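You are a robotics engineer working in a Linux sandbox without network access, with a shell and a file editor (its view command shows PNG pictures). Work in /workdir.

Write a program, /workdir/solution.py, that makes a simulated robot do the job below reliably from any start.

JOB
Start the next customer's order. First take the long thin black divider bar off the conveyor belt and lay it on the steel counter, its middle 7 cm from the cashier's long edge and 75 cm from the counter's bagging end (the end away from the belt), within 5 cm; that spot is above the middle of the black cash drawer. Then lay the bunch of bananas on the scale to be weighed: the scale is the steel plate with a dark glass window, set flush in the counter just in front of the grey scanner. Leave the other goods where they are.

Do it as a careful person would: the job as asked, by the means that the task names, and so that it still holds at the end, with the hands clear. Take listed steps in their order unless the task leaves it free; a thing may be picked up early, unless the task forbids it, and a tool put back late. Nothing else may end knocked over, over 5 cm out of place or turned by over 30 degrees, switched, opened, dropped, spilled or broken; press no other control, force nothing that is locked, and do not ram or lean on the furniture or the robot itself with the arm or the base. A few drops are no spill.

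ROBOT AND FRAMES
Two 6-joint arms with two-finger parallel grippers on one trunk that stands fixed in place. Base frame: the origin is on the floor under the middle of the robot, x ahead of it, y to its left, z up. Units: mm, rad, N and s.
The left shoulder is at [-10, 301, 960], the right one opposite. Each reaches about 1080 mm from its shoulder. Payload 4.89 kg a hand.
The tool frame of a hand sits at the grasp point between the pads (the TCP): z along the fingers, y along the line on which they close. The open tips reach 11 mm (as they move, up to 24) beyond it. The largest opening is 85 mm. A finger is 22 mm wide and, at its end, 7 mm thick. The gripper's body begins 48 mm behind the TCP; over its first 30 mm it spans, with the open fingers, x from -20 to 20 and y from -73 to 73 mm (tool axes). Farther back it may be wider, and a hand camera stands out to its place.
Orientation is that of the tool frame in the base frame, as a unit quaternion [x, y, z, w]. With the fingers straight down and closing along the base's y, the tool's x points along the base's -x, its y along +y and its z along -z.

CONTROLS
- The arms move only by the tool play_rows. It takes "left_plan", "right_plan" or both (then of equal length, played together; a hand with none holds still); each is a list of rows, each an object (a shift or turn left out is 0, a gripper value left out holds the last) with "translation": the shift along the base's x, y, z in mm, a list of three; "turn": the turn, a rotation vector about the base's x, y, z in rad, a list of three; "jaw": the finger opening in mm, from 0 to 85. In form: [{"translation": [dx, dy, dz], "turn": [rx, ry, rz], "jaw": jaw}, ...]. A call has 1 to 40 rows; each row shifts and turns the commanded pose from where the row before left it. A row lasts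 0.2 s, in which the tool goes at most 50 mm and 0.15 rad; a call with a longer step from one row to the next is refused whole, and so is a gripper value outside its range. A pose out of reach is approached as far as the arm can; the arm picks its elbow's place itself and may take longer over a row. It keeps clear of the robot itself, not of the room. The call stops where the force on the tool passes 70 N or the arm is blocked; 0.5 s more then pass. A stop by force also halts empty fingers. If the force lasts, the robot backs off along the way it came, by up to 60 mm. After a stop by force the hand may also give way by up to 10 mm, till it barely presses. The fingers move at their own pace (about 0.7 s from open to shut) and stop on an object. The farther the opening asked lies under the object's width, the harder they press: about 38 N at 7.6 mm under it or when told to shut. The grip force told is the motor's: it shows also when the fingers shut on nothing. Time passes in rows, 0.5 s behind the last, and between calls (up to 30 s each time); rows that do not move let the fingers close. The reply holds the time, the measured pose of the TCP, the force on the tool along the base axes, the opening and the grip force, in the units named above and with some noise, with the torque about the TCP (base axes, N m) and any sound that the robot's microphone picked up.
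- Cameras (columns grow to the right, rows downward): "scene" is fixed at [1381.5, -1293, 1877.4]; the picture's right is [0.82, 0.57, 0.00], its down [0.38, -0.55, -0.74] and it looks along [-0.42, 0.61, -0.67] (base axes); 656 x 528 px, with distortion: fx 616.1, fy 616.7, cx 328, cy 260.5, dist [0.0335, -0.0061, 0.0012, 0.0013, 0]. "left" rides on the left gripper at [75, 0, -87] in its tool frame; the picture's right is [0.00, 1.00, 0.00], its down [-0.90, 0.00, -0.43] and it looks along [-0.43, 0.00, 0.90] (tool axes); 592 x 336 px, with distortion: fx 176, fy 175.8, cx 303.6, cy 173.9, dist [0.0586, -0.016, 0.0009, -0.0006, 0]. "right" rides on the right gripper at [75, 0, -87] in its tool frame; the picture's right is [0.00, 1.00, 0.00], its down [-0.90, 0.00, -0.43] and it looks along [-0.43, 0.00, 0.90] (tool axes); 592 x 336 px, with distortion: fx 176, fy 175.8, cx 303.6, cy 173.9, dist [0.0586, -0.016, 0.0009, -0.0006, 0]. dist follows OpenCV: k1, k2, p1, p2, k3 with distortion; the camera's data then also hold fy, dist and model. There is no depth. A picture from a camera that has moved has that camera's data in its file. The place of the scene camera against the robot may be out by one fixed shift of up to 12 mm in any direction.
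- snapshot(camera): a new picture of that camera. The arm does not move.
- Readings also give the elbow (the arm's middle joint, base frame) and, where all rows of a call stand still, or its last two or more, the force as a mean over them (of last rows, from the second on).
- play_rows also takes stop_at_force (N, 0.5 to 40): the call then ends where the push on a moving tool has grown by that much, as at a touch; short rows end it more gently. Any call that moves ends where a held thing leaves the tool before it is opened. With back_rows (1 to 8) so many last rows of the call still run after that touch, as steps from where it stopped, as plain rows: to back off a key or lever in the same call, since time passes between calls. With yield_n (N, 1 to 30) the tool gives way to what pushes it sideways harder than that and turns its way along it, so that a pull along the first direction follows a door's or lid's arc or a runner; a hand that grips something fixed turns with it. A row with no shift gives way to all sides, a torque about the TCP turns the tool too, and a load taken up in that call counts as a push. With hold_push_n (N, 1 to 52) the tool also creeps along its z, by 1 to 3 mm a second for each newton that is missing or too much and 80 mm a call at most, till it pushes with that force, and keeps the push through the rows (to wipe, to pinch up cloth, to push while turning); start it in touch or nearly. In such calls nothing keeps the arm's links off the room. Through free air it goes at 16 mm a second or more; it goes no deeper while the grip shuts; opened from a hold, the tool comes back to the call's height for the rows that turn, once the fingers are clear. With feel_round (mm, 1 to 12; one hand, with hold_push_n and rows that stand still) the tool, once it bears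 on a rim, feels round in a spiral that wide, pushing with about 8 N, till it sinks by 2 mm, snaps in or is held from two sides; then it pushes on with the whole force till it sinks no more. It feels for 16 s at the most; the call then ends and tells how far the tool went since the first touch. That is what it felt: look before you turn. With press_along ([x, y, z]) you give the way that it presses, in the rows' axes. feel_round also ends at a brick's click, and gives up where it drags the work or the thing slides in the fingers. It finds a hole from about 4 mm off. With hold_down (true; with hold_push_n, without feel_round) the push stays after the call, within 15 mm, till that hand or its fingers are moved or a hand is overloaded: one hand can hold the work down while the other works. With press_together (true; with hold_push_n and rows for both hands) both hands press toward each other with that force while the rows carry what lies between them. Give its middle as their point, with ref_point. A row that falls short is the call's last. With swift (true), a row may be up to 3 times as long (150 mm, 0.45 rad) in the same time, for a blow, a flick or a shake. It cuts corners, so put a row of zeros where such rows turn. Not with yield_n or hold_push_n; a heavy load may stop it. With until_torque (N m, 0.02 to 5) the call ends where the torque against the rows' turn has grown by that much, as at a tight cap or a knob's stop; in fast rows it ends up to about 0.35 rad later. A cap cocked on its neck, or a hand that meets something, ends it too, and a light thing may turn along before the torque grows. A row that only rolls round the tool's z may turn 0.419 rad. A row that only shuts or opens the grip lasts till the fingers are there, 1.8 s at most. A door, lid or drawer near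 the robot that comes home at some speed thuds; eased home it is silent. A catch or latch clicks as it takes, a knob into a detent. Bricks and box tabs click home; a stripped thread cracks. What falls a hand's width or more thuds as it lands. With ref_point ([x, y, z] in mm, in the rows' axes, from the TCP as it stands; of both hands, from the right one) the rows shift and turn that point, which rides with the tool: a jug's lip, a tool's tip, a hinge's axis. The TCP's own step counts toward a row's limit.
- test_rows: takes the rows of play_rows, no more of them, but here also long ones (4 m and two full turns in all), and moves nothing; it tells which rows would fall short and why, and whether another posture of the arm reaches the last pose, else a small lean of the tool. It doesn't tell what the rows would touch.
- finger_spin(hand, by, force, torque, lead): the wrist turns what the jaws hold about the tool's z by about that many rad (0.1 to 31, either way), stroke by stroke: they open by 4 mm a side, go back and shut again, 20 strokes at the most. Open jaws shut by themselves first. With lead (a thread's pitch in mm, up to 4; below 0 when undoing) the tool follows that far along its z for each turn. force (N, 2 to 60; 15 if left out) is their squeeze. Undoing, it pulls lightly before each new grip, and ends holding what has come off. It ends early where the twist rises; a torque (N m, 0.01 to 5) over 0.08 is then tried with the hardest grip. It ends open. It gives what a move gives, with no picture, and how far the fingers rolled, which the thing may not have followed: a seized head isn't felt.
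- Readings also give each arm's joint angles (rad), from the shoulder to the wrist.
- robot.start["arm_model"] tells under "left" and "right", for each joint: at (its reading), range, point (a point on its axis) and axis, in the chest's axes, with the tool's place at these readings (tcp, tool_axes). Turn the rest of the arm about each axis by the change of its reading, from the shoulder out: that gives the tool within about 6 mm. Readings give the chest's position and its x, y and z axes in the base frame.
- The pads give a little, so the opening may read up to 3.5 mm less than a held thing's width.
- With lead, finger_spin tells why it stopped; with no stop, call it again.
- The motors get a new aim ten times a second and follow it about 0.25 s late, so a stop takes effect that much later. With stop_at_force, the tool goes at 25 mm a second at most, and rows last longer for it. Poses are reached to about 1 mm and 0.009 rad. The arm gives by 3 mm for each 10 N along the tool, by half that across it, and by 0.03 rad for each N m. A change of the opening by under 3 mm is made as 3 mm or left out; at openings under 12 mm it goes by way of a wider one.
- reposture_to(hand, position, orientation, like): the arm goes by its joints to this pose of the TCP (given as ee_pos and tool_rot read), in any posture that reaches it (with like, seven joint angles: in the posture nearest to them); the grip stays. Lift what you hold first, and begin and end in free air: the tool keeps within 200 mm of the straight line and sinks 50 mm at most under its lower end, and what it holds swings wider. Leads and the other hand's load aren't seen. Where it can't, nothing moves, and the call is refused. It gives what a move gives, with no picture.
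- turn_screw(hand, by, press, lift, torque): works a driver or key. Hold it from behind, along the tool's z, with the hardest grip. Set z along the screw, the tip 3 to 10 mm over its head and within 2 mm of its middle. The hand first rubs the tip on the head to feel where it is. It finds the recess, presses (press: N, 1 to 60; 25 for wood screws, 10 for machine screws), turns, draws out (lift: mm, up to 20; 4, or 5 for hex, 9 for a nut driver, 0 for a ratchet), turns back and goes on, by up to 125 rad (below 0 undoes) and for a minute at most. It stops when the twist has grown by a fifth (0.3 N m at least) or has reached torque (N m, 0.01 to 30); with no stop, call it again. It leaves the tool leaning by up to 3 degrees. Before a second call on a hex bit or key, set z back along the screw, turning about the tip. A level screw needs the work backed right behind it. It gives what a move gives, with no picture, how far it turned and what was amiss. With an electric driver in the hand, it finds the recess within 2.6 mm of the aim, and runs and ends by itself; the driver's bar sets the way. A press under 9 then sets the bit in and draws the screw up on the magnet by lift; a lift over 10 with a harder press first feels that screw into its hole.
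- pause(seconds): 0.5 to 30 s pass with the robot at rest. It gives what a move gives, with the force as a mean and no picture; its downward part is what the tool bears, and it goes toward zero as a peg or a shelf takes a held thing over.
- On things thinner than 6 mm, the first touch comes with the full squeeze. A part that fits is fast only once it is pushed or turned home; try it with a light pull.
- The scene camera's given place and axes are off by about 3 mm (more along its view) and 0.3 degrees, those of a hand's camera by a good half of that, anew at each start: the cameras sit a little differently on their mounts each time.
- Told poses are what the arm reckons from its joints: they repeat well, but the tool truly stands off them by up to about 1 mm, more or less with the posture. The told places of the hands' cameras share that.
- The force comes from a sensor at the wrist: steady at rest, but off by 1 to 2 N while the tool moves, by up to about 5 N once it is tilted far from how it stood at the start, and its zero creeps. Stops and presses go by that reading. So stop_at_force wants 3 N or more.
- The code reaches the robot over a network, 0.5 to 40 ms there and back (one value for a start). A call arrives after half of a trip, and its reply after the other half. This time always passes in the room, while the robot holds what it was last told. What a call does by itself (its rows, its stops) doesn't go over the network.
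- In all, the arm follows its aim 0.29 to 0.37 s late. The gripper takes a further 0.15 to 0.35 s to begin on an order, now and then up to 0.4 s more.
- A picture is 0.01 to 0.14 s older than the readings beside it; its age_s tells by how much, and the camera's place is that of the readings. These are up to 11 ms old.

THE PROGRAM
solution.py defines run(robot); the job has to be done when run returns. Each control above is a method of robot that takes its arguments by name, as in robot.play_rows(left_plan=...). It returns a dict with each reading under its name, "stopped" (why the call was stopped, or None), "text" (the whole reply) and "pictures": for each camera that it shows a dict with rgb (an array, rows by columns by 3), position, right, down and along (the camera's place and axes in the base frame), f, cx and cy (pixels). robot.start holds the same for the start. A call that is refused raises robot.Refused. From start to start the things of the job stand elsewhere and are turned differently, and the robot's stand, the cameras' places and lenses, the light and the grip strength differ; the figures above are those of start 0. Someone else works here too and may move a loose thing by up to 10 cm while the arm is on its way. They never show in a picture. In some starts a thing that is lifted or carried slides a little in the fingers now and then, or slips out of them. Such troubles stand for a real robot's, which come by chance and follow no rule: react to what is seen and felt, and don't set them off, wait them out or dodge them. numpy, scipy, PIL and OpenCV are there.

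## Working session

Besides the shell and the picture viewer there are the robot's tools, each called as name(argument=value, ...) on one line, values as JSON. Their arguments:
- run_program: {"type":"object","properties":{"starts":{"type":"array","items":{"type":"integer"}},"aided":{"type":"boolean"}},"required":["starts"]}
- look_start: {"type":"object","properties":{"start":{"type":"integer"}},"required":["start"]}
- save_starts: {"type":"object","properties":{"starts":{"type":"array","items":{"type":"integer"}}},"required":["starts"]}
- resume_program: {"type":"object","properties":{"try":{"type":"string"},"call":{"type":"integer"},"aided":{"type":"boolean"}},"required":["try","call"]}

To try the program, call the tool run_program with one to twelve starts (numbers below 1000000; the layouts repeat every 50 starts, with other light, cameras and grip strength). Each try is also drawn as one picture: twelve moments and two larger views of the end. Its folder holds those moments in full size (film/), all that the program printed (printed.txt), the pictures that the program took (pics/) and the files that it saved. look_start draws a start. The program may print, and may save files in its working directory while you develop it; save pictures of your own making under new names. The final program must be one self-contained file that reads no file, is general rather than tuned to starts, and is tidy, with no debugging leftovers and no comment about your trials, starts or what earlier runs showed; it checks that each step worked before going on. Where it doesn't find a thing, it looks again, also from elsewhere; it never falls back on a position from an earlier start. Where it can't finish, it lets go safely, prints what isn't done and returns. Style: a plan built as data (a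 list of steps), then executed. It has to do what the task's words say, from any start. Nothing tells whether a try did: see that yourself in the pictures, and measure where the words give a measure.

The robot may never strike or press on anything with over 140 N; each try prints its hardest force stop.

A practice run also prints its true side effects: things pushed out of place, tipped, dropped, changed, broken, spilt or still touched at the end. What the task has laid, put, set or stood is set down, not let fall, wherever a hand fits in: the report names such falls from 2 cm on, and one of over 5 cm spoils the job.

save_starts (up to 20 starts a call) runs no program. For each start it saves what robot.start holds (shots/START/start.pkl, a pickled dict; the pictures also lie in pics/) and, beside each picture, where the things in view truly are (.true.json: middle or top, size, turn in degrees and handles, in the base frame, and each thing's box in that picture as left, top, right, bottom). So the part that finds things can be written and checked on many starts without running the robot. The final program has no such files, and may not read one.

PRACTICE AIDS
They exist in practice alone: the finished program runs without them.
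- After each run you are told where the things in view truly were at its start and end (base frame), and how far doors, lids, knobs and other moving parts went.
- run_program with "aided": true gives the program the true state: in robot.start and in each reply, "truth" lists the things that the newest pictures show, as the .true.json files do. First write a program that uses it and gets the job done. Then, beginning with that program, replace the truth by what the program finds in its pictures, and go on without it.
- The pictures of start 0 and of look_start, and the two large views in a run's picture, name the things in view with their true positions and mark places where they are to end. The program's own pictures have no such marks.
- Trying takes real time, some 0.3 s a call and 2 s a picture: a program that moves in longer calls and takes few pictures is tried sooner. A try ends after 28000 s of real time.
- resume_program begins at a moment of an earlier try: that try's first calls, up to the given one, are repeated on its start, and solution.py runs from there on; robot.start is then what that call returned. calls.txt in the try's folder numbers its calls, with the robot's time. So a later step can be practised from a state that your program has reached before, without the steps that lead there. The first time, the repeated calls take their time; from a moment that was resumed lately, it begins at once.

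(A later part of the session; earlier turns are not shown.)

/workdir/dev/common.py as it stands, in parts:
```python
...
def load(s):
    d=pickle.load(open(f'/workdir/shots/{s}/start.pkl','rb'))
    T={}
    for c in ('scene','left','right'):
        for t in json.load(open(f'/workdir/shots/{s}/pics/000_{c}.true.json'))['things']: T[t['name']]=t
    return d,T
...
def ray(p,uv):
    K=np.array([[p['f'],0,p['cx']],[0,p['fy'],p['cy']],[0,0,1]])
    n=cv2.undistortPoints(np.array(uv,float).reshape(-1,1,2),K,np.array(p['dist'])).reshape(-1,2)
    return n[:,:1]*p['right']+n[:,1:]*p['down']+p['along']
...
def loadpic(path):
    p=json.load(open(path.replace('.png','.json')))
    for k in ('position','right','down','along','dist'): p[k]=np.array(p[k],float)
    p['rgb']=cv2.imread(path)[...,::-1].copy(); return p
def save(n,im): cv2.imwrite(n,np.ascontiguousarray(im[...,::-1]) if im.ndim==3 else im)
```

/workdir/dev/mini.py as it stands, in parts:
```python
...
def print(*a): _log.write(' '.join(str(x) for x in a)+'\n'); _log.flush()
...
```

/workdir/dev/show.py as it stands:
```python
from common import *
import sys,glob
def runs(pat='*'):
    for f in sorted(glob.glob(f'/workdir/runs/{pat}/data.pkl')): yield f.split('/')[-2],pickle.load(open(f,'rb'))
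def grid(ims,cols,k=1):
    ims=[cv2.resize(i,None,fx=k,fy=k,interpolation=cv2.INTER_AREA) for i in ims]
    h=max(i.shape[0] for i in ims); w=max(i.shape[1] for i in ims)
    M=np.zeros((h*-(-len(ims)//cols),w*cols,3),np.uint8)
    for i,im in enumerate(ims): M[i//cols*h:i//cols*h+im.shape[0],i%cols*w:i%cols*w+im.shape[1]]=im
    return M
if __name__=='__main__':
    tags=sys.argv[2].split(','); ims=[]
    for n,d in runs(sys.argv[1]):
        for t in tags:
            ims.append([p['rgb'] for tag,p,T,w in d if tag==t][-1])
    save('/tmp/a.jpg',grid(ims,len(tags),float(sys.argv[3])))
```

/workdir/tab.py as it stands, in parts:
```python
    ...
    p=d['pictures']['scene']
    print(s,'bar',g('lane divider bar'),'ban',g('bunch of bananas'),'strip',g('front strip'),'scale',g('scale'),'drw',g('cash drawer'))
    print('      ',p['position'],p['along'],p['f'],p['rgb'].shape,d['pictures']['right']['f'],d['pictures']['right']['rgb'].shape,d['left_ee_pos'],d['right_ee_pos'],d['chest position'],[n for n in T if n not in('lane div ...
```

View /tmp/a.jpg

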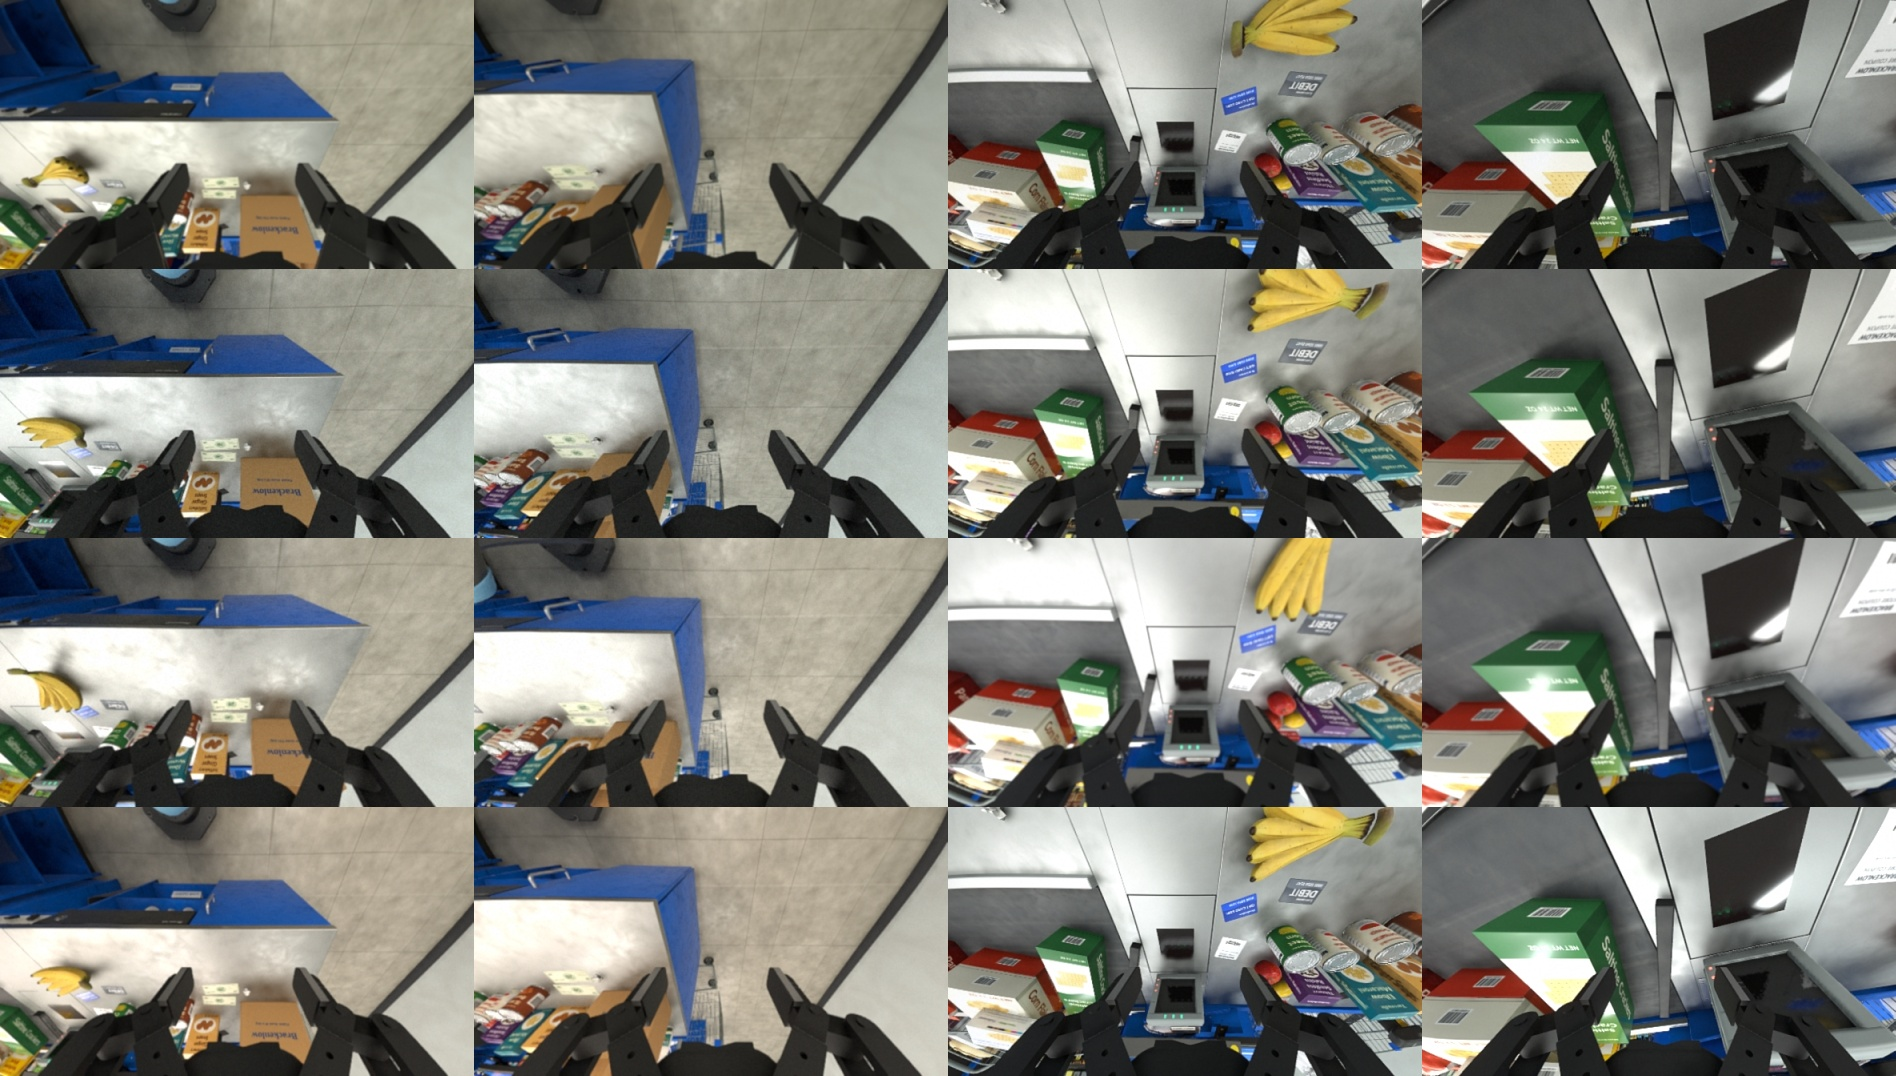

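```bash
cd /workdir/dev; python3 - <<'E'
from show import *
ims=[]
for n,d in runs('007_start1[25]'):
    for t in 'B2,B6,N1,N2,N3,N6'.split(','): ims.append([p['rgb'] for tag,p,T,w in d if tag==t][-1])
save('/tmp/a.jpg',grid(ims,3,.8))
E
```

```text
(no output)
```

View /tmp/a.jpg

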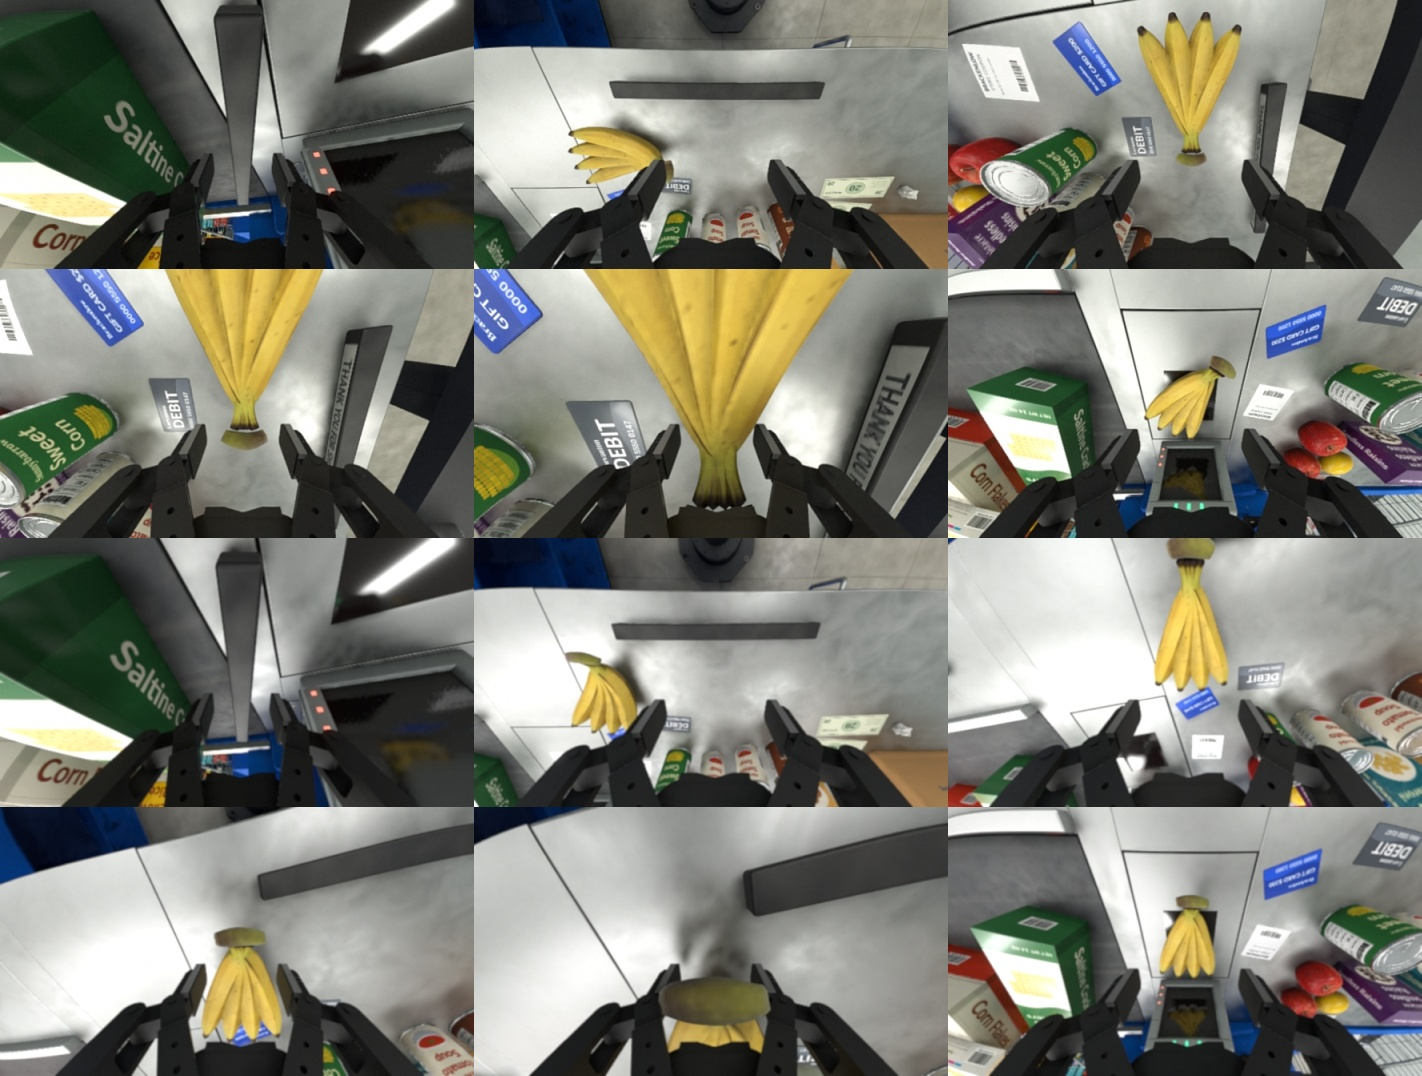

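```bash
cd /workdir/dev; cat > fitmodel.py <<'E'
from show import *
from scipy.optimize import least_squares
def free(p,jaw):
    h,w=p['rgb'].shape[:2]; x=np.abs(np.arange(w)-p['cx'])[None]/p['f']; y=(np.arange(h)-p['cy'])[:,None]/p['fy']
    return ~((y>.62)|((x>jaw*.0040-.03)&(y>.13+.45*np.maximum(0,x-jaw*.004-.25))))
def yellow(rgb):
    f=cv2.GaussianBlur(rgb,(0,0),.7).astype(float)+1; r,g,b=f[...,0],f[...,1],f[...,2]
    return ((np.minimum(r,g)-b)>0.3*np.maximum(r,g))&(r>.85*g)&(g>.68*r)&(r>55)
obs=[]
for n,d in runs('007*'):
    for tag,p,T,w in d:
        if tag in('N1','N2','R1','B6','N6'): obs.append((p,T['bunch of bananas'],w))
B=load(0)[1]['bunch of bananas']
for n in (5,7,9,12,15,19,21,24): obs.append((loadpic(f'../runs/003_start0/pics/{n:03d}_right.png'),B,85))
O=[];D=[]
for p,B,w in obs:
    m=yellow(p['rgb']).astype(np.uint8); ok=cv2.erode(free(p,w).astype(np.uint8),np.ones((5,5)),borderValue=0)
    m=cv2.morphologyEx(m,cv2.MORPH_CLOSE,np.ones((3,3)))
    c=np.vstack([c[:,0] for c in cv2.findContours(m,cv2.RETR_EXTERNAL,cv2.CHAIN_APPROX_NONE)[0] if len(c)>25]); c=c[ok[c[:,1],c[:,0]]>0]
    r=ray(p,c); r/=np.linalg.norm(r,axis=1)[:,None]
    a=np.radians(B['yaw']); R=np.array([[np.cos(a),np.sin(a),0],[-np.sin(a),np.cos(a),0],[0,0,1]])
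    o=R@(p['position']-[B['centre'][0],B['centre'][1],870]); r=r@R.T
    k=np.linalg.norm(np.cross(r,np.array([5,0,40])-o),axis=1)<105; r=r[k]; r=r[::max(1,len(r)//80)]
    O.append(np.tile(o,(len(r),1))); D.append(r)
O=np.vstack(O);D=np.vstack(D);print(len(O))
def model(x):
    out=[]
    for N in (x[:28].reshape(7,4),x[28:56].reshape(7,4),x[56:].reshape(2,4)):
        t=np.linspace(0,len(N)-1,4*len(N)-3); S=np.stack([np.interp(t,np.arange(len(N)),c) for c in N.T],1); out+=[S,S*[1,-1,1,1]]
    return np.vstack(out)
inner=[[80,2,54,6],[64,3,37,7],[40,6,22,14],[5,10,16,16],[-30,13,21,16],[-60,16,35,13],[-80,18,50,5]]
outer=[[80,6,54,6],[64,7,37,7],[40,15,22,14],[8,28,16,16],[-25,39,21,16],[-52,50,35,13],[-69,56,50,5]]
x0=np.array(inner+outer+[[94,0,68,6],[92,16,68,6]],float).ravel()
def res(x):
    S=model(x); q=(O*O).sum(1)[:,None]-2*O@S[:,:3].T+(S[:,:3]**2).sum(1); t=D@S[:,:3].T-(D*O).sum(1)[:,None]
    return np.r_[(np.sqrt(np.maximum(q-t*t,0))-S[:,3]).min(1),(x-x0)*.6]
print(np.median(abs(res(x0))))
s=least_squares(res,x0,loss='cauchy',f_scale=1.5,max_nfev=25); print(np.percentile(abs(res(s.x)),[50,80,95])); print(s.x.reshape(-1,4).round(1).tolist())
E
python3 fitmodel.py
```

```text
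3446
1.5613456996826587
[0.9536685  1.98431987 3.60213327]
[[82.5, 4.4, 61.8, 3.4], [65.3, 2.6, 36.6, 4.0], [41.1, 6.0, 21.8, 15.0], [5.0, 10.0, 16.0, 16.0], [-30.4, 14.3, 20.8, 18.3], [-65.1, 16.0, 36.8, 14.2], [-78.5, 17.7, 49.5, 6.3], [79.9, 11.4, 56.9, 2.1], [64.0, 10.4, 39.7, 1.9], [39.4, 8.3, 25.3, 18.3], [7.1, 24.6, 18.0, 17.7], [-27.6, 37.3, 24.8, 18.1], [-53.5, 46.7, 37.1, 14.9], [-66.5, 51.9, 49.1, 7.1], [94.8, -3.2, 68.3, 6.3], [91.6, 16.9, 66.1, 5.5]]
```

```bash
cd /workdir; grep -h '^go' runs/007_start2/log.txt | sed -n '8,16p' | sed -e 's/ F .* q/ q/' ; cat > dev/core.py <<'E'
"""Checkout job: lay the divider bar on the counter, then the bananas on the scale.

The left hand only looks; the right hand does the work.  Lengths are in mm and angles in
rad.  A thing's pose on the counter is (x, y, yaw) in the base frame.  A hand's pose is
(x, y, z, yaw, tilt): its fingers point down and lean by `tilt` toward `yaw`.
"""
from typing import NamedTuple

import cv2
import numpy as np
from scipy.ndimage import map_coordinates
from scipy.optimize import least_squares
from scipy.spatial.transform import Rotation

# The counter's frame stands on the corner of the cashier's edge and the bagging end:
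# x runs across the counter, y along it and out past that end.
COUNTER_Z = 870.0
BAR_GOAL = (70.0, -750.0)
BAR_TOLERANCE = 25.0

# Shapes, each in its own frame.  A rectangle is (x from, x to, y from, y to).
BAR_LENGTH, BAR_SIDE = 360.0, 28.0
PLATE_HALF = (149.0, 111.0)
WINDOW = (-46, 80, -53, 53)
SCANNER = (152, 380, -88, 88)
# Half of the bunch as chains of spheres (x toward the crown, y, z, radius).
BUNCH_CHAINS = (
    ((80, 3, 56, 5), (64, 3, 37, 6), (41, 6, 23, 15), (5, 10, 17, 17),
     (-30, 14, 21, 18), (-65, 16, 37, 14), (-79, 18, 50, 6)),
    ((80, 7, 56, 5), (64, 6, 38, 6), (40, 11, 24, 16), (7, 25, 18, 17),
     (-28, 37, 25, 18), (-54, 47, 37, 15), (-67, 52, 49, 7)),
    ((95, 0, 68, 6), (92, 17, 66, 6)),
)

CARRY_HEIGHT = 25.0      # of a carried thing over the counter
TRAVEL_HEIGHT = 160.0    # of the empty hand over the counter
HOVER = 65.0             # of the hand before a grip, back along its fingers
TOUCH_N = 5.0
JAW_STEP = 3.05          # the least change of opening that the gripper makes
FRUIT_GRIP_N = 14.0      # one more jaw step from here still doesn't bruise a banana
HAND_HALF_WIDTH = 72.0


class Trouble(Exception):
    """An action didn't have the effect that it should."""


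# ---------------------------------------------------------------- geometry

def unit(yaw):
    return np.array([np.cos(yaw), np.sin(yaw)])


def wrap(angle, low=-np.pi, period=2 * np.pi):
    return (angle - low) % period + low


def to_base(pose, points):
    """Points (x, y) given in the frame of `pose`, in the base frame."""
    return np.asarray(points, float) @ [unit(pose[2]), unit(pose[2] + np.pi / 2)] + pose[:2]


def to_local(pose, points):
    """Points (x, y) of the base frame, in the frame of `pose`."""
    return (np.asarray(points, float) - pose[:2]) @ [unit(-pose[2]), unit(np.pi / 2 - pose[2])]


def with_last(points, last):
    """Points (x, y) with a third value, a height or a yaw, added."""
    points = np.asarray(points, float)
    return np.concatenate([points, np.broadcast_to(last, points.shape[:-1])[..., None]], -1)


def grid(xs, ys):
    return np.stack(np.meshgrid(xs, ys), -1)


def distance(a, b):
    return float(np.linalg.norm(np.subtract(a[:2], b[:2])))


def in_between(stops, parts):
    """The path through `stops`, with each leg cut into so many parts."""
    legs = [np.linspace(a, b, parts, endpoint=False) for a, b in zip(stops, stops[1:])]
    return np.vstack(legs + [stops[-1]])


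BUNCH = np.vstack([in_between(chain, 4) * (1, side, 1, 1)
                   for chain in BUNCH_CHAINS for side in (1, -1)])


def bunch_spheres(pose):
    return with_last(to_base(pose, BUNCH[:, :2]), COUNTER_Z + BUNCH[:, 2])


# ---------------------------------------------------------------- pictures

class View:
    """A picture with its camera.  `jaw` is the opening of the hand that the camera rides on."""

    def __init__(self, picture, jaw=None):
        self.position = np.asarray(picture["position"], float)
        self.axes = np.array([picture[name] for name in ("right", "down", "along")], float)
        self.focal = np.array([picture["f"], picture.get("fy", picture["f"])])
        self.centre = np.array([picture["cx"], picture["cy"]])
        self.dist = np.asarray(picture.get("dist", np.zeros(5)), float)
        self.rgb = cv2.GaussianBlur(np.asarray(picture["rgb"], np.float32), (0, 0), 0.7)
        self.light = np.log(self.rgb.mean(2) + 8)
        self.clear = np.ones(self.light.shape, bool)
        if jaw is not None:
            self.clear = ~self._gripper(jaw)

    def _gripper(self, jaw):
        rows, columns = self.light.shape
        spot = (grid(np.arange(columns), np.arange(rows)) - self.centre) / self.focal
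        beside, down = np.abs(spot[..., 0]) - 0.004 * jaw, spot[..., 1]
        fingers = (beside > -0.03) & (down > 0.13 + 0.3 * np.maximum(0, beside - 0.25))
        return fingers | (down > 0.62)

    def pixels(self, points):
        """Where points of the base frame show; far outside the picture if they can't."""
        seen = (points - self.position) @ self.axes.T
        depth = np.maximum(seen[..., 2], 1e-3)
        x, y = seen[..., 0] / depth, seen[..., 1] / depth
        k1, k2, p1, p2, k3 = self.dist
        r2 = x * x + y * y
        gain = 1 + r2 * (k1 + r2 * (k2 + r2 * k3))
        bent = np.stack([x * gain + 2 * p1 * x * y + p2 * (r2 + 2 * x * x),
                         y * gain + 2 * p2 * x * y + p1 * (r2 + 2 * y * y)], -1)
        return np.where((r2 < 4)[..., None], bent * self.focal + self.centre, -1e4)

    def rays(self, pixels):
        bent = ((np.asarray(pixels, float) - self.centre) / self.focal).reshape(-1, 1, 2)
        rays = with_last(cv2.undistortPoints(bent, np.eye(3), self.dist)[:, 0], 1) @ self.axes
        return rays / np.linalg.norm(rays, axis=1, keepdims=True)

    def meet(self, rays, z):
        """Where rays from the camera meet the level z."""
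        reach = (z - self.position[2]) / np.minimum(rays[:, 2:], -1e-6)
        return self.position[:2] + rays[:, :2] * reach

    def read(self, image, points):
        """The image's values at points of the base frame, and which of them are in sight."""
        where = np.moveaxis(self.pixels(points), -1, 0)[::-1]
        return (map_coordinates(image, where, np.float32, order=1, mode="nearest"),
                map_coordinates(self.clear, where, order=0))

    def blue(self):
        red, green, blue = cv2.split(self.rgb)
        return (blue > 1.5 * red + 8) & (blue > 1.2 * green)

    def yellow(self):
        red, green, blue = cv2.split(self.rgb)
        return ((np.minimum(red, green) - blue > 0.3 * np.maximum(red, green))
                & (red > 0.85 * green) & (green > 0.68 * red) & (red > 55))

    def coloured(self):
        return np.ptp(self.rgb, axis=2) > 0.4 * self.rgb.max(2) + 6


class Map:
    """A square of a view, redrawn as from straight above for things at one height."""

    def __init__(self, view, middle, half, step, height=0.0):
        ticks = np.arange(-half, half + 1, step)
        self.view, self.step = view, step
        self.points = with_last(grid(middle[0] + ticks, middle[1] + ticks), COUNTER_Z + height)

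    def of(self, image):
        values, in_sight = self.view.read(image, self.points)
        return values * in_sight

    def dark(self, width, contrast):
        """From 0 to 1, how surely a spot belongs to something dark and narrower than `width`."""
        light, in_sight = self.view.read(self.view.light, self.points)
        disc = cv2.getStructuringElement(cv2.MORPH_ELLIPSE, (int(width / self.step) | 1,) * 2)
        depth = cv2.morphologyEx(light, cv2.MORPH_BLACKHAT, disc)
        return np.minimum(depth / contrast, 1) * in_sight

    def match(self, pattern, yaws):
        """The best (score, pose) at each yaw, best first.

        A pattern lists (layer, rectangle, weight); a pose scores the weighted sum of the
        layers' means over their rectangles.
        """
        half = int(1.42 * max(np.abs(box).max() for _, box, _ in pattern) / self.step) + 1
        ticks = np.arange(-half, half + 1) * self.step
        found = []
        for yaw in yaws:
            x, y = np.moveaxis(to_local((0, 0, yaw), grid(ticks, ticks)), -1, 0)
            score = 0
            for layer, (x0, x1, y0, y1), weight in pattern:
                inside = (x >= x0) & (x <= x1) & (y >= y0) & (y <= y1)
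                score += cv2.filter2D(layer, -1, inside * (weight / inside.sum()),
                                      borderType=cv2.BORDER_CONSTANT)
            best = np.unravel_index(score.argmax(), score.shape)
            found.append((float(score[best]), with_last(self.points[best][:2], yaw)))
        return sorted(found, key=lambda item: -item[0])


# ---------------------------------------------------------------- finding things

def find_front_end(view):
    """Roughly where the blue front under the counter's top ends."""
    area = Map(view, view.position + (150, 150, 0), 600, 5)
    blue = area.of(view.blue())
    pattern = [(blue, (-25, 0, -350, 0), 1), (blue, (5, 60, -350, 0), -1),
               (blue, (-25, 60, 5, 150), -1)]
    score, pose = area.match(pattern, np.radians(np.arange(-20, 21, 2)))[0]
    return pose if score > 0.6 else None


def find_corner(view, guess):
    """The counter's frame, from a view that shows blue cabinet under both edges of the corner."""
    area = Map(view, guess, 520, 2, height=-10)
    blue = area.of(view.blue())
    pattern = [(blue, (-16, -1, -450, 0), 0.6), (blue, (1, 16, -450, 0), -0.6),
               (blue, (0, 300, 1, 16), 0.4), (blue, (0, 300, -16, -1), -0.4)]
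    score, pose = area.match(pattern, guess[2] + np.radians(np.arange(-3, 3.1, 0.25)))[0]
    return pose if score > 0.7 else None


def find_scale(view, near, yaw):
    """The scale: a thin seam round a plate with a dark window."""
    area = Map(view, near, 450, 3)
    seam, glass = area.dark(15, 0.15), area.dark(140, 0.5)
    x, y = PLATE_HALF
    pattern = [(seam, (-x - 3, -x + 3, -y, y), 0.2), (seam, (-x, x, -y - 3, -y + 3), 0.2),
               (seam, (-x, x, y - 3, y + 3), 0.2), (seam, (15 - x, -60, 15 - y, y - 15), -0.6),
               (glass, WINDOW, 0.55), (glass, (-x, x, -y, y), -0.55)]
    score, pose = area.match(pattern, [yaw])[0]
    return pose if score > 0.4 else None


def bar_contrast(view, pose, blur=1.0):
    """Up to 1: how well the outline of a bar at this pose follows edges in the picture."""
    top = COUNTER_Z + BAR_SIDE
    foot = to_base(pose, grid((-0.5, 0.5), (-0.5, 0.5)).reshape(4, 2) * (BAR_LENGTH, BAR_SIDE))
    corners = np.vstack([foot, view.meet(with_last(foot, COUNTER_Z) - view.position, top)])
    hull = corners[cv2.convexHull(corners.astype(np.float32), returnPoints=False)[:, 0]]
    sides = np.roll(hull, -1, 0) - hull
    lengths = np.linalg.norm(sides, axis=1, keepdims=True)
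    outward = with_last(sides[:, ::-1] * (1, -1) / lengths, 0)[:, None]
    shares = np.linspace(0.03, 0.97, 30)[:, None]
    points = with_last(hull[:, None] + shares * sides[:, None], top)
    per_mm = np.linalg.norm(view.pixels(points + outward) - view.pixels(points), axis=-1)
    reach = outward * blur * np.clip(1.8 / (per_mm + 1e-6), 2, 12)[..., None]
    (outer, inner), in_sight = view.read(view.light, np.stack([points + reach, points - reach]))
    contrast = np.tanh((outer - inner) / 0.5)
    contrast = np.maximum(contrast, -0.5 * contrast)  # a glossy bar can outshine the belt
    weights = np.minimum(lengths, 3 * BAR_SIDE) * in_sight.all(0)
    return float((weights * contrast).sum() / max(weights.sum(), 3 * BAR_SIDE))


def fit_bar(view, guess):
    """(contrast, pose) of the bar that fits best near a guess."""
    def moved(along, near, far):
        return with_last(to_base(guess, (along, (near + far) / 2)),
                         guess[2] + (far - near) / BAR_LENGTH)

    shift = np.zeros(3)
    for blur, step in ((2.5, 3.0), (1.5, 1.5), (1.0, 0.5)):
        for way in ((0, 1, 1), (0, 0, 1), (0, 1, 0), (3, 0, 0)):
            tries = shift + np.outer(np.arange(-5, 6) * step, way)
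            shift = max(tries, key=lambda s: bar_contrast(view, moved(*s), blur)
                        - 0.001 * np.abs(s).sum())
    return bar_contrast(view, moved(*shift)), moved(*shift)


def find_bar(view, near):
    """The divider: a colourless dark streak of its size with an outline to match."""
    area = Map(view, near, 420, 5, height=BAR_SIDE / 2)
    dark = area.dark(70, 0.5) * (1 - area.of(view.coloured()))
    x, y = BAR_LENGTH / 2, BAR_SIDE / 2
    pattern = [(dark, (-x, x, -y, y), 1.4), (dark, (-x - 40, x + 40, -y - 30, y + 30), -1.4)]
    guesses = area.match(pattern, np.radians(np.arange(0, 180, 3)))[:4]
    fits = [fit_bar(view, pose) for score, pose in guesses if score > 0.2]
    contrast, pose = max(fits, key=lambda fit: fit[0], default=(0, None))
    return pose if contrast > 0.3 else None


def track_bar(view, pose):
    """The bar from close by, if it still lies about there."""
    contrast, pose = fit_bar(view, pose)
    return pose if contrast > 0.3 else None


def yellow_outlines(view):
    """For each yellow patch, the rays through its outline where nothing cuts it off."""
    patches = cv2.morphologyEx(view.yellow().astype(np.uint8), cv2.MORPH_CLOSE, np.ones((3, 3)))
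    inner = cv2.erode(view.clear.astype(np.uint8), np.ones((5, 5)), borderValue=0)
    contours = cv2.findContours(patches, cv2.RETR_EXTERNAL, cv2.CHAIN_APPROX_NONE)[0]
    outlines = [line[inner[line[:, 0, 1], line[:, 0, 0]] > 0] for line in contours]
    return [view.rays(line) for line in outlines if len(line) > 20]


def fit_bunch(view, outlines, guess):
    """(agreement up to 1, pose) of the bunch that fits the yellow outlines best near a guess."""
    rays = np.vstack(outlines + [np.empty((0, 3))])
    middle = bunch_spheres(guess).mean(0) - view.position
    rays = rays[np.linalg.norm(np.cross(rays, middle), axis=1) < 125]
    if len(rays) < 30:
        return 0.0, guess
    rays = rays[::1 + len(rays) // 200]

    def misses(pose):
        spheres = bunch_spheres(pose) - view.position
        squares = (spheres ** 2).sum(1) - (rays @ spheres.T) ** 2
        return (np.sqrt(np.maximum(squares, 0)) - BUNCH[:, 3]).min(1)

    pose = guess
    for slack in (8.0, 2.0):
        pose = least_squares(lambda p: np.append(misses(p), (p - guess) * (0.1, 0.1, 10)), pose,
                             x_scale=(1, 1, 0.015), loss="cauchy", f_scale=slack, max_nfev=25).x
    yellow, in_sight = view.read(view.yellow(), bunch_spheres(pose))
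    filled = yellow[in_sight].sum() / max(in_sight.sum(), 10)
    return float(filled * np.mean(np.abs(misses(pose)) < 4)), pose


def find_bunch(view, near):
    """The bananas: a yellow patch with the outline of the bunch."""
    outlines = yellow_outlines(view)
    fits = []
    for rays in outlines:
        middle, radius = cv2.minEnclosingCircle(view.meet(rays, COUNTER_Z + 35).astype(np.float32))
        if 55 < radius < 140 and distance(middle, near) < 450:
            fits += [fit_bunch(view, outlines, with_last(middle, yaw))
                     for yaw in np.arange(0, 2 * np.pi, np.pi / 4)]
    agreement, pose = max(fits, key=lambda fit: fit[0], default=(0, None))
    return pose if agreement > 0.6 else None


def track_bunch(view, pose):
    """The bananas from close by, if they still lie about there."""
    agreement, pose = fit_bunch(view, yellow_outlines(view), pose)
    return pose if agreement > 0.4 else None
E
cat > dev/ev.py <<'E'
import sys,time,re,types
from show import *
src=open('/workdir/dev/core.py').read()
src=re.sub(r'return pose if (\w+) > ([\d.]+) else None',r'return pose, \1',src)
C=types.ModuleType('C'); exec(src,C.__dict__)
def tp(B): return np.array([*(B.get('centre') or B['top'])[:2],np.radians(B['yaw'])])
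def err(r,t,per=2*np.pi):
    p,s=r
    if p is None: return 'none'
    e=C.to_local(t,p[:2]); return f'({e[0]:.0f},{e[1]:.0f},{np.degrees(C.wrap(p[2]-t[2],-per/2,per)):.1f}|{s:.2f})'
if __name__=='__main__':
  for n,d in runs(sys.argv[1]):
    out=[]
    for tag,p,T,w in d:
        v=C.View(p,None if tag[0]=='S' else w); sc=tp(T['scale'])*[1,1,0]; co=sc+[-455,1167,0]; bar=tp(T['lane divider bar']); ban=tp(T['bunch of bananas']); t0=time.time()
        if tag=='L1': r=C.find_front_end(v); g=r[0]; out.append(tag+err(r,co))
        if tag=='L2': out.append(tag+err(C.find_corner(v,g),co))
        if tag in('R1','R2','S1'): out.append(tag+'sc'+err(C.find_scale(v,sc+[30,50,0],0),sc))
        if tag in('R1','R2','S1','B1','B6','S3'): out.append(tag+'bar'+err(C.find_bar(v,bar+[-100,100,0]),bar,np.pi))
        if tag in('B2','B3'): out.append(tag+err(C.track_bar(v,bar+[4,3,.01]),bar))
        if tag in('R1','S1','S3','S4','N1','N6'): out.append(tag+'ban'+err(C.find_bunch(v,ban+[100,0,0]),ban))
        if tag in('N2','N3'): out.append(tag+err(C.track_bunch(v,ban+[4,3,.03]),ban))
        if time.time()-t0>2: out.append(f'[{time.time()-t0:.0f}s]')
    print(n,' '.join(out))
E
cd dev; python3 ev.py '007*'
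```

```text
go 18.0 [921.4, -571.4, 922.6] q [-0.33, 0.817, 0.0, 1.148, 2.398, 1.564, -0.017] None []
go 22.4 [688.4, -495.9, 922.8] q [-0.337, 0.323, 0.0, 1.984, 2.745, 1.56, -0.024] None []
go 26.4 [379.8, -409.5, 922.2] q [-0.442, -0.59, 0.0, 2.738, 2.585, 1.52, -0.112] None []
go 28.8 [383.3, -373.3, 923.6] q [-0.021, -0.342, 0.0, 2.585, 2.519, 1.911, 0.869] None []
go 31.1 [405.1, -359.9, 922.8] q [0.084, -0.133, 0.0, 2.349, 2.182, 2.009, 1.66] None []
go 36.1 [404.8, 69.9, 922.4] q [0.848, 0.534, 0.0, 1.433, 1.628, 1.857, 2.473] None []
go 37.2 [424.7, 69.4, 923.5] q [0.822, 0.557, 0.0, 1.395, 1.616, 1.854, 2.443] None []
go 39.2 [426.0, 69.6, 898.3] q [0.826, 0.581, 0.0, 1.426, 1.677, 1.868, 2.443] stopped in row 2 (right hand): the force on the tool changed by as much as was asked; the commanded pose now lies on the row's line, as far along as the tool got []
go 42.4 [425.2, 99.9, 978.4] q [0.853, 0.574, 0.0, 1.218, 1.459, 1.852, 2.466] None []
007_start0 L1(-14,-44,0.0|0.97) L2(-0,8,0.0|0.97) [3s] R1sc(9,-1,0.0|0.77) R1bar(129,-15,-61.4|0.52) R1ban(-0,1,-0.1|0.93) S1sc(-0,-1,0.0|0.74) S1bar(253,280,-72.3|0.49) S1ban(-2,-7,1.4|0.93) R2sc(9,-1,0.0|0.69) R2bar(123,-9,-68.4|0.38) B1bar(-11,100,-3.5|0.35) B2(-1,2,-0.1|0.54) B3(-1,0,0.3|0.48) B6bar(0,-2,0.3|0.81) S3bar(-2,7,0.5|0.85) S3ban(-3,-8,1.8|0.92) N1ban(0,1,-0.0|0.98) N2(1,1,-0.2|0.91) N3(2,2,-0.5|0.99) N6ban(-0,1,0.2|0.95) S4ban(7,-3,-1.1|0.95)
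007_start12 L1(-10,-59,0.0|0.96) L2(2,7,0.0|0.97) [3s] R1sc(3,-1,0.0|0.77) R1bar(112,-193,20.4|0.53) R1ban(-1,4,0.4|0.96) S1sc(-3,5,0.0|0.82) S1bar(260,270,-71.7|0.50) S1ban(3,13,2.3|0.84) R2sc(6,-1,0.0|0.71) R2bar(122,-11,-67.5|0.38) B1bar(12,108,0.6|0.41) B2(2,2,-0.1|0.54) B3(-1,1,0.3|0.49) B6bar(-1,2,0.0|0.89) S3bar(36,240,-0.2|0.68) S3ban(3,12,1.9|0.97) N1ban(-2,-1,0.7|0.98) N2(-1,-0,0.2|0.81) N3(2,1,-0.1|0.92) N6ban(1,1,-0.5|0.92) S4ban(9,0,-0.1|0.96)
007_start15 L1(-10,-80,0.0|0.93) L2(-2,6,0.0|0.96) [3s] R1sc(6,-1,0.0|0.74) R1bar(-5,2,0.8|0.85) R1ban(-0,3,-0.8|1.00) S1sc(12,5,0.0|0.79) S1bar(-3,-13,2.8|0.48) S1ban(-3,-3,1.0|0.20) R2sc(9,-1,0.0|0.66) R2bar(110,-13,-63.1|0.43) B1bar(16,108,0.5|0.39) B2(-1,3,-0.1|0.49) B3(0,2,-0.2|0.48) B6bar(-0,-0,0.4|0.70) S3bar(224,265,23.8|0.55) S3ban(-4,-7,-0.0|0.96) N1ban(-1,1,0.5|0.97) N2(-1,0,-0.0|0.97) N3(5,-31,14.5|0.99) N6ban(-1,1,-0.7|0.97) S4ban(-5,-7,-0.9|0.76)
007_start2 L1(1,-66,-2.0|0.93) L2(-0,6,0.0|0.97) [3s] R1sc(6,2,0.0|0.76) R1bar(3,-4,1.8|0.79) R1ban(1,-0,-0.4|0.96) S1sc(0,2,0.0|0.81) S1bar(-194,-22,-69.5|0.52) S1ban(3,-7,1.5|0.74) R2sc(9,2,0.0|0.58) R2bar(131,-9,-66.0|0.37) B1bar(16,106,0.5|0.41) B2(2,1,-0.5|0.53) B3(2,-0,0.5|0.45) B6bar(3,1,-0.4|0.76) S3bar(-1,9,0.2|0.84) S3ban(2,-7,1.4|0.91) N1ban(0,-0,0.3|0.96) N2(-0,0,0.0|0.98) N3(-0,0,-0.5|0.97) N6ban(1,0,-0.5|0.94) S4ban(6,-5,-0.3|0.94)
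007_start23 L1(-9,-69,0.0|0.96) L2(-1,3,0.0|0.98) [4s] R1sc(6,-1,0.0|0.78) R1bar(-0,-3,1.5|0.82) R1ban(1,0,0.7|0.89) S1sc(6,-1,0.0|0.84) S1bar(42,-339,-70.3|0.38) S1ban(-5,2,-0.6|0.53) R2sc(9,-1,0.0|0.67) R2bar(106,-14,-62.7|0.45) B1bar(12,109,0.3|0.39) B2(-3,3,0.0|0.50) B3(-3,1,0.1|0.47) B6bar(171,-416,16.5|0.33) S3bar(-1,-0,-0.4|0.74) S3ban(-3,2,0.3|0.96) N1ban(0,-1,0.3|0.98) N2(0,-1,-0.1|0.98) N3(2,0,-0.5|0.97) N6ban(1,1,-0.2|0.95) S4ban(1,-0,0.5|0.95)
007_start5 L1(-15,-54,0.0|0.97) L2(-1,10,0.0|0.96) [4s] R1sc(9,-1,0.0|0.77) R1bar(131,-16,-61.4|0.52) R1ban(2,-0,-0.3|0.96) S1sc(9,2,0.0|0.80) S1bar(-117,-344,69.7|0.77) S1ban(8,0,0.4|0.92) R2sc(9,2,0.0|0.72) R2bar(121,-11,-69.4|0.36) B1bar(4,106,0.1|0.39) B2(-1,-0,0.3|0.52) B3(-12,-0,0.5|0.43) B6bar(1,-1,0.2|0.81) S3bar(10,-2,0.3|0.83) S3ban(9,-0,0.4|0.93) N1ban(0,-0,0.3|0.98) N2(1,-0,0.0|0.78) N3(2,1,-0.5|1.00) N6ban(-0,-2,-0.3|0.95) S4ban(1,-6,-0.1|0.95)
```

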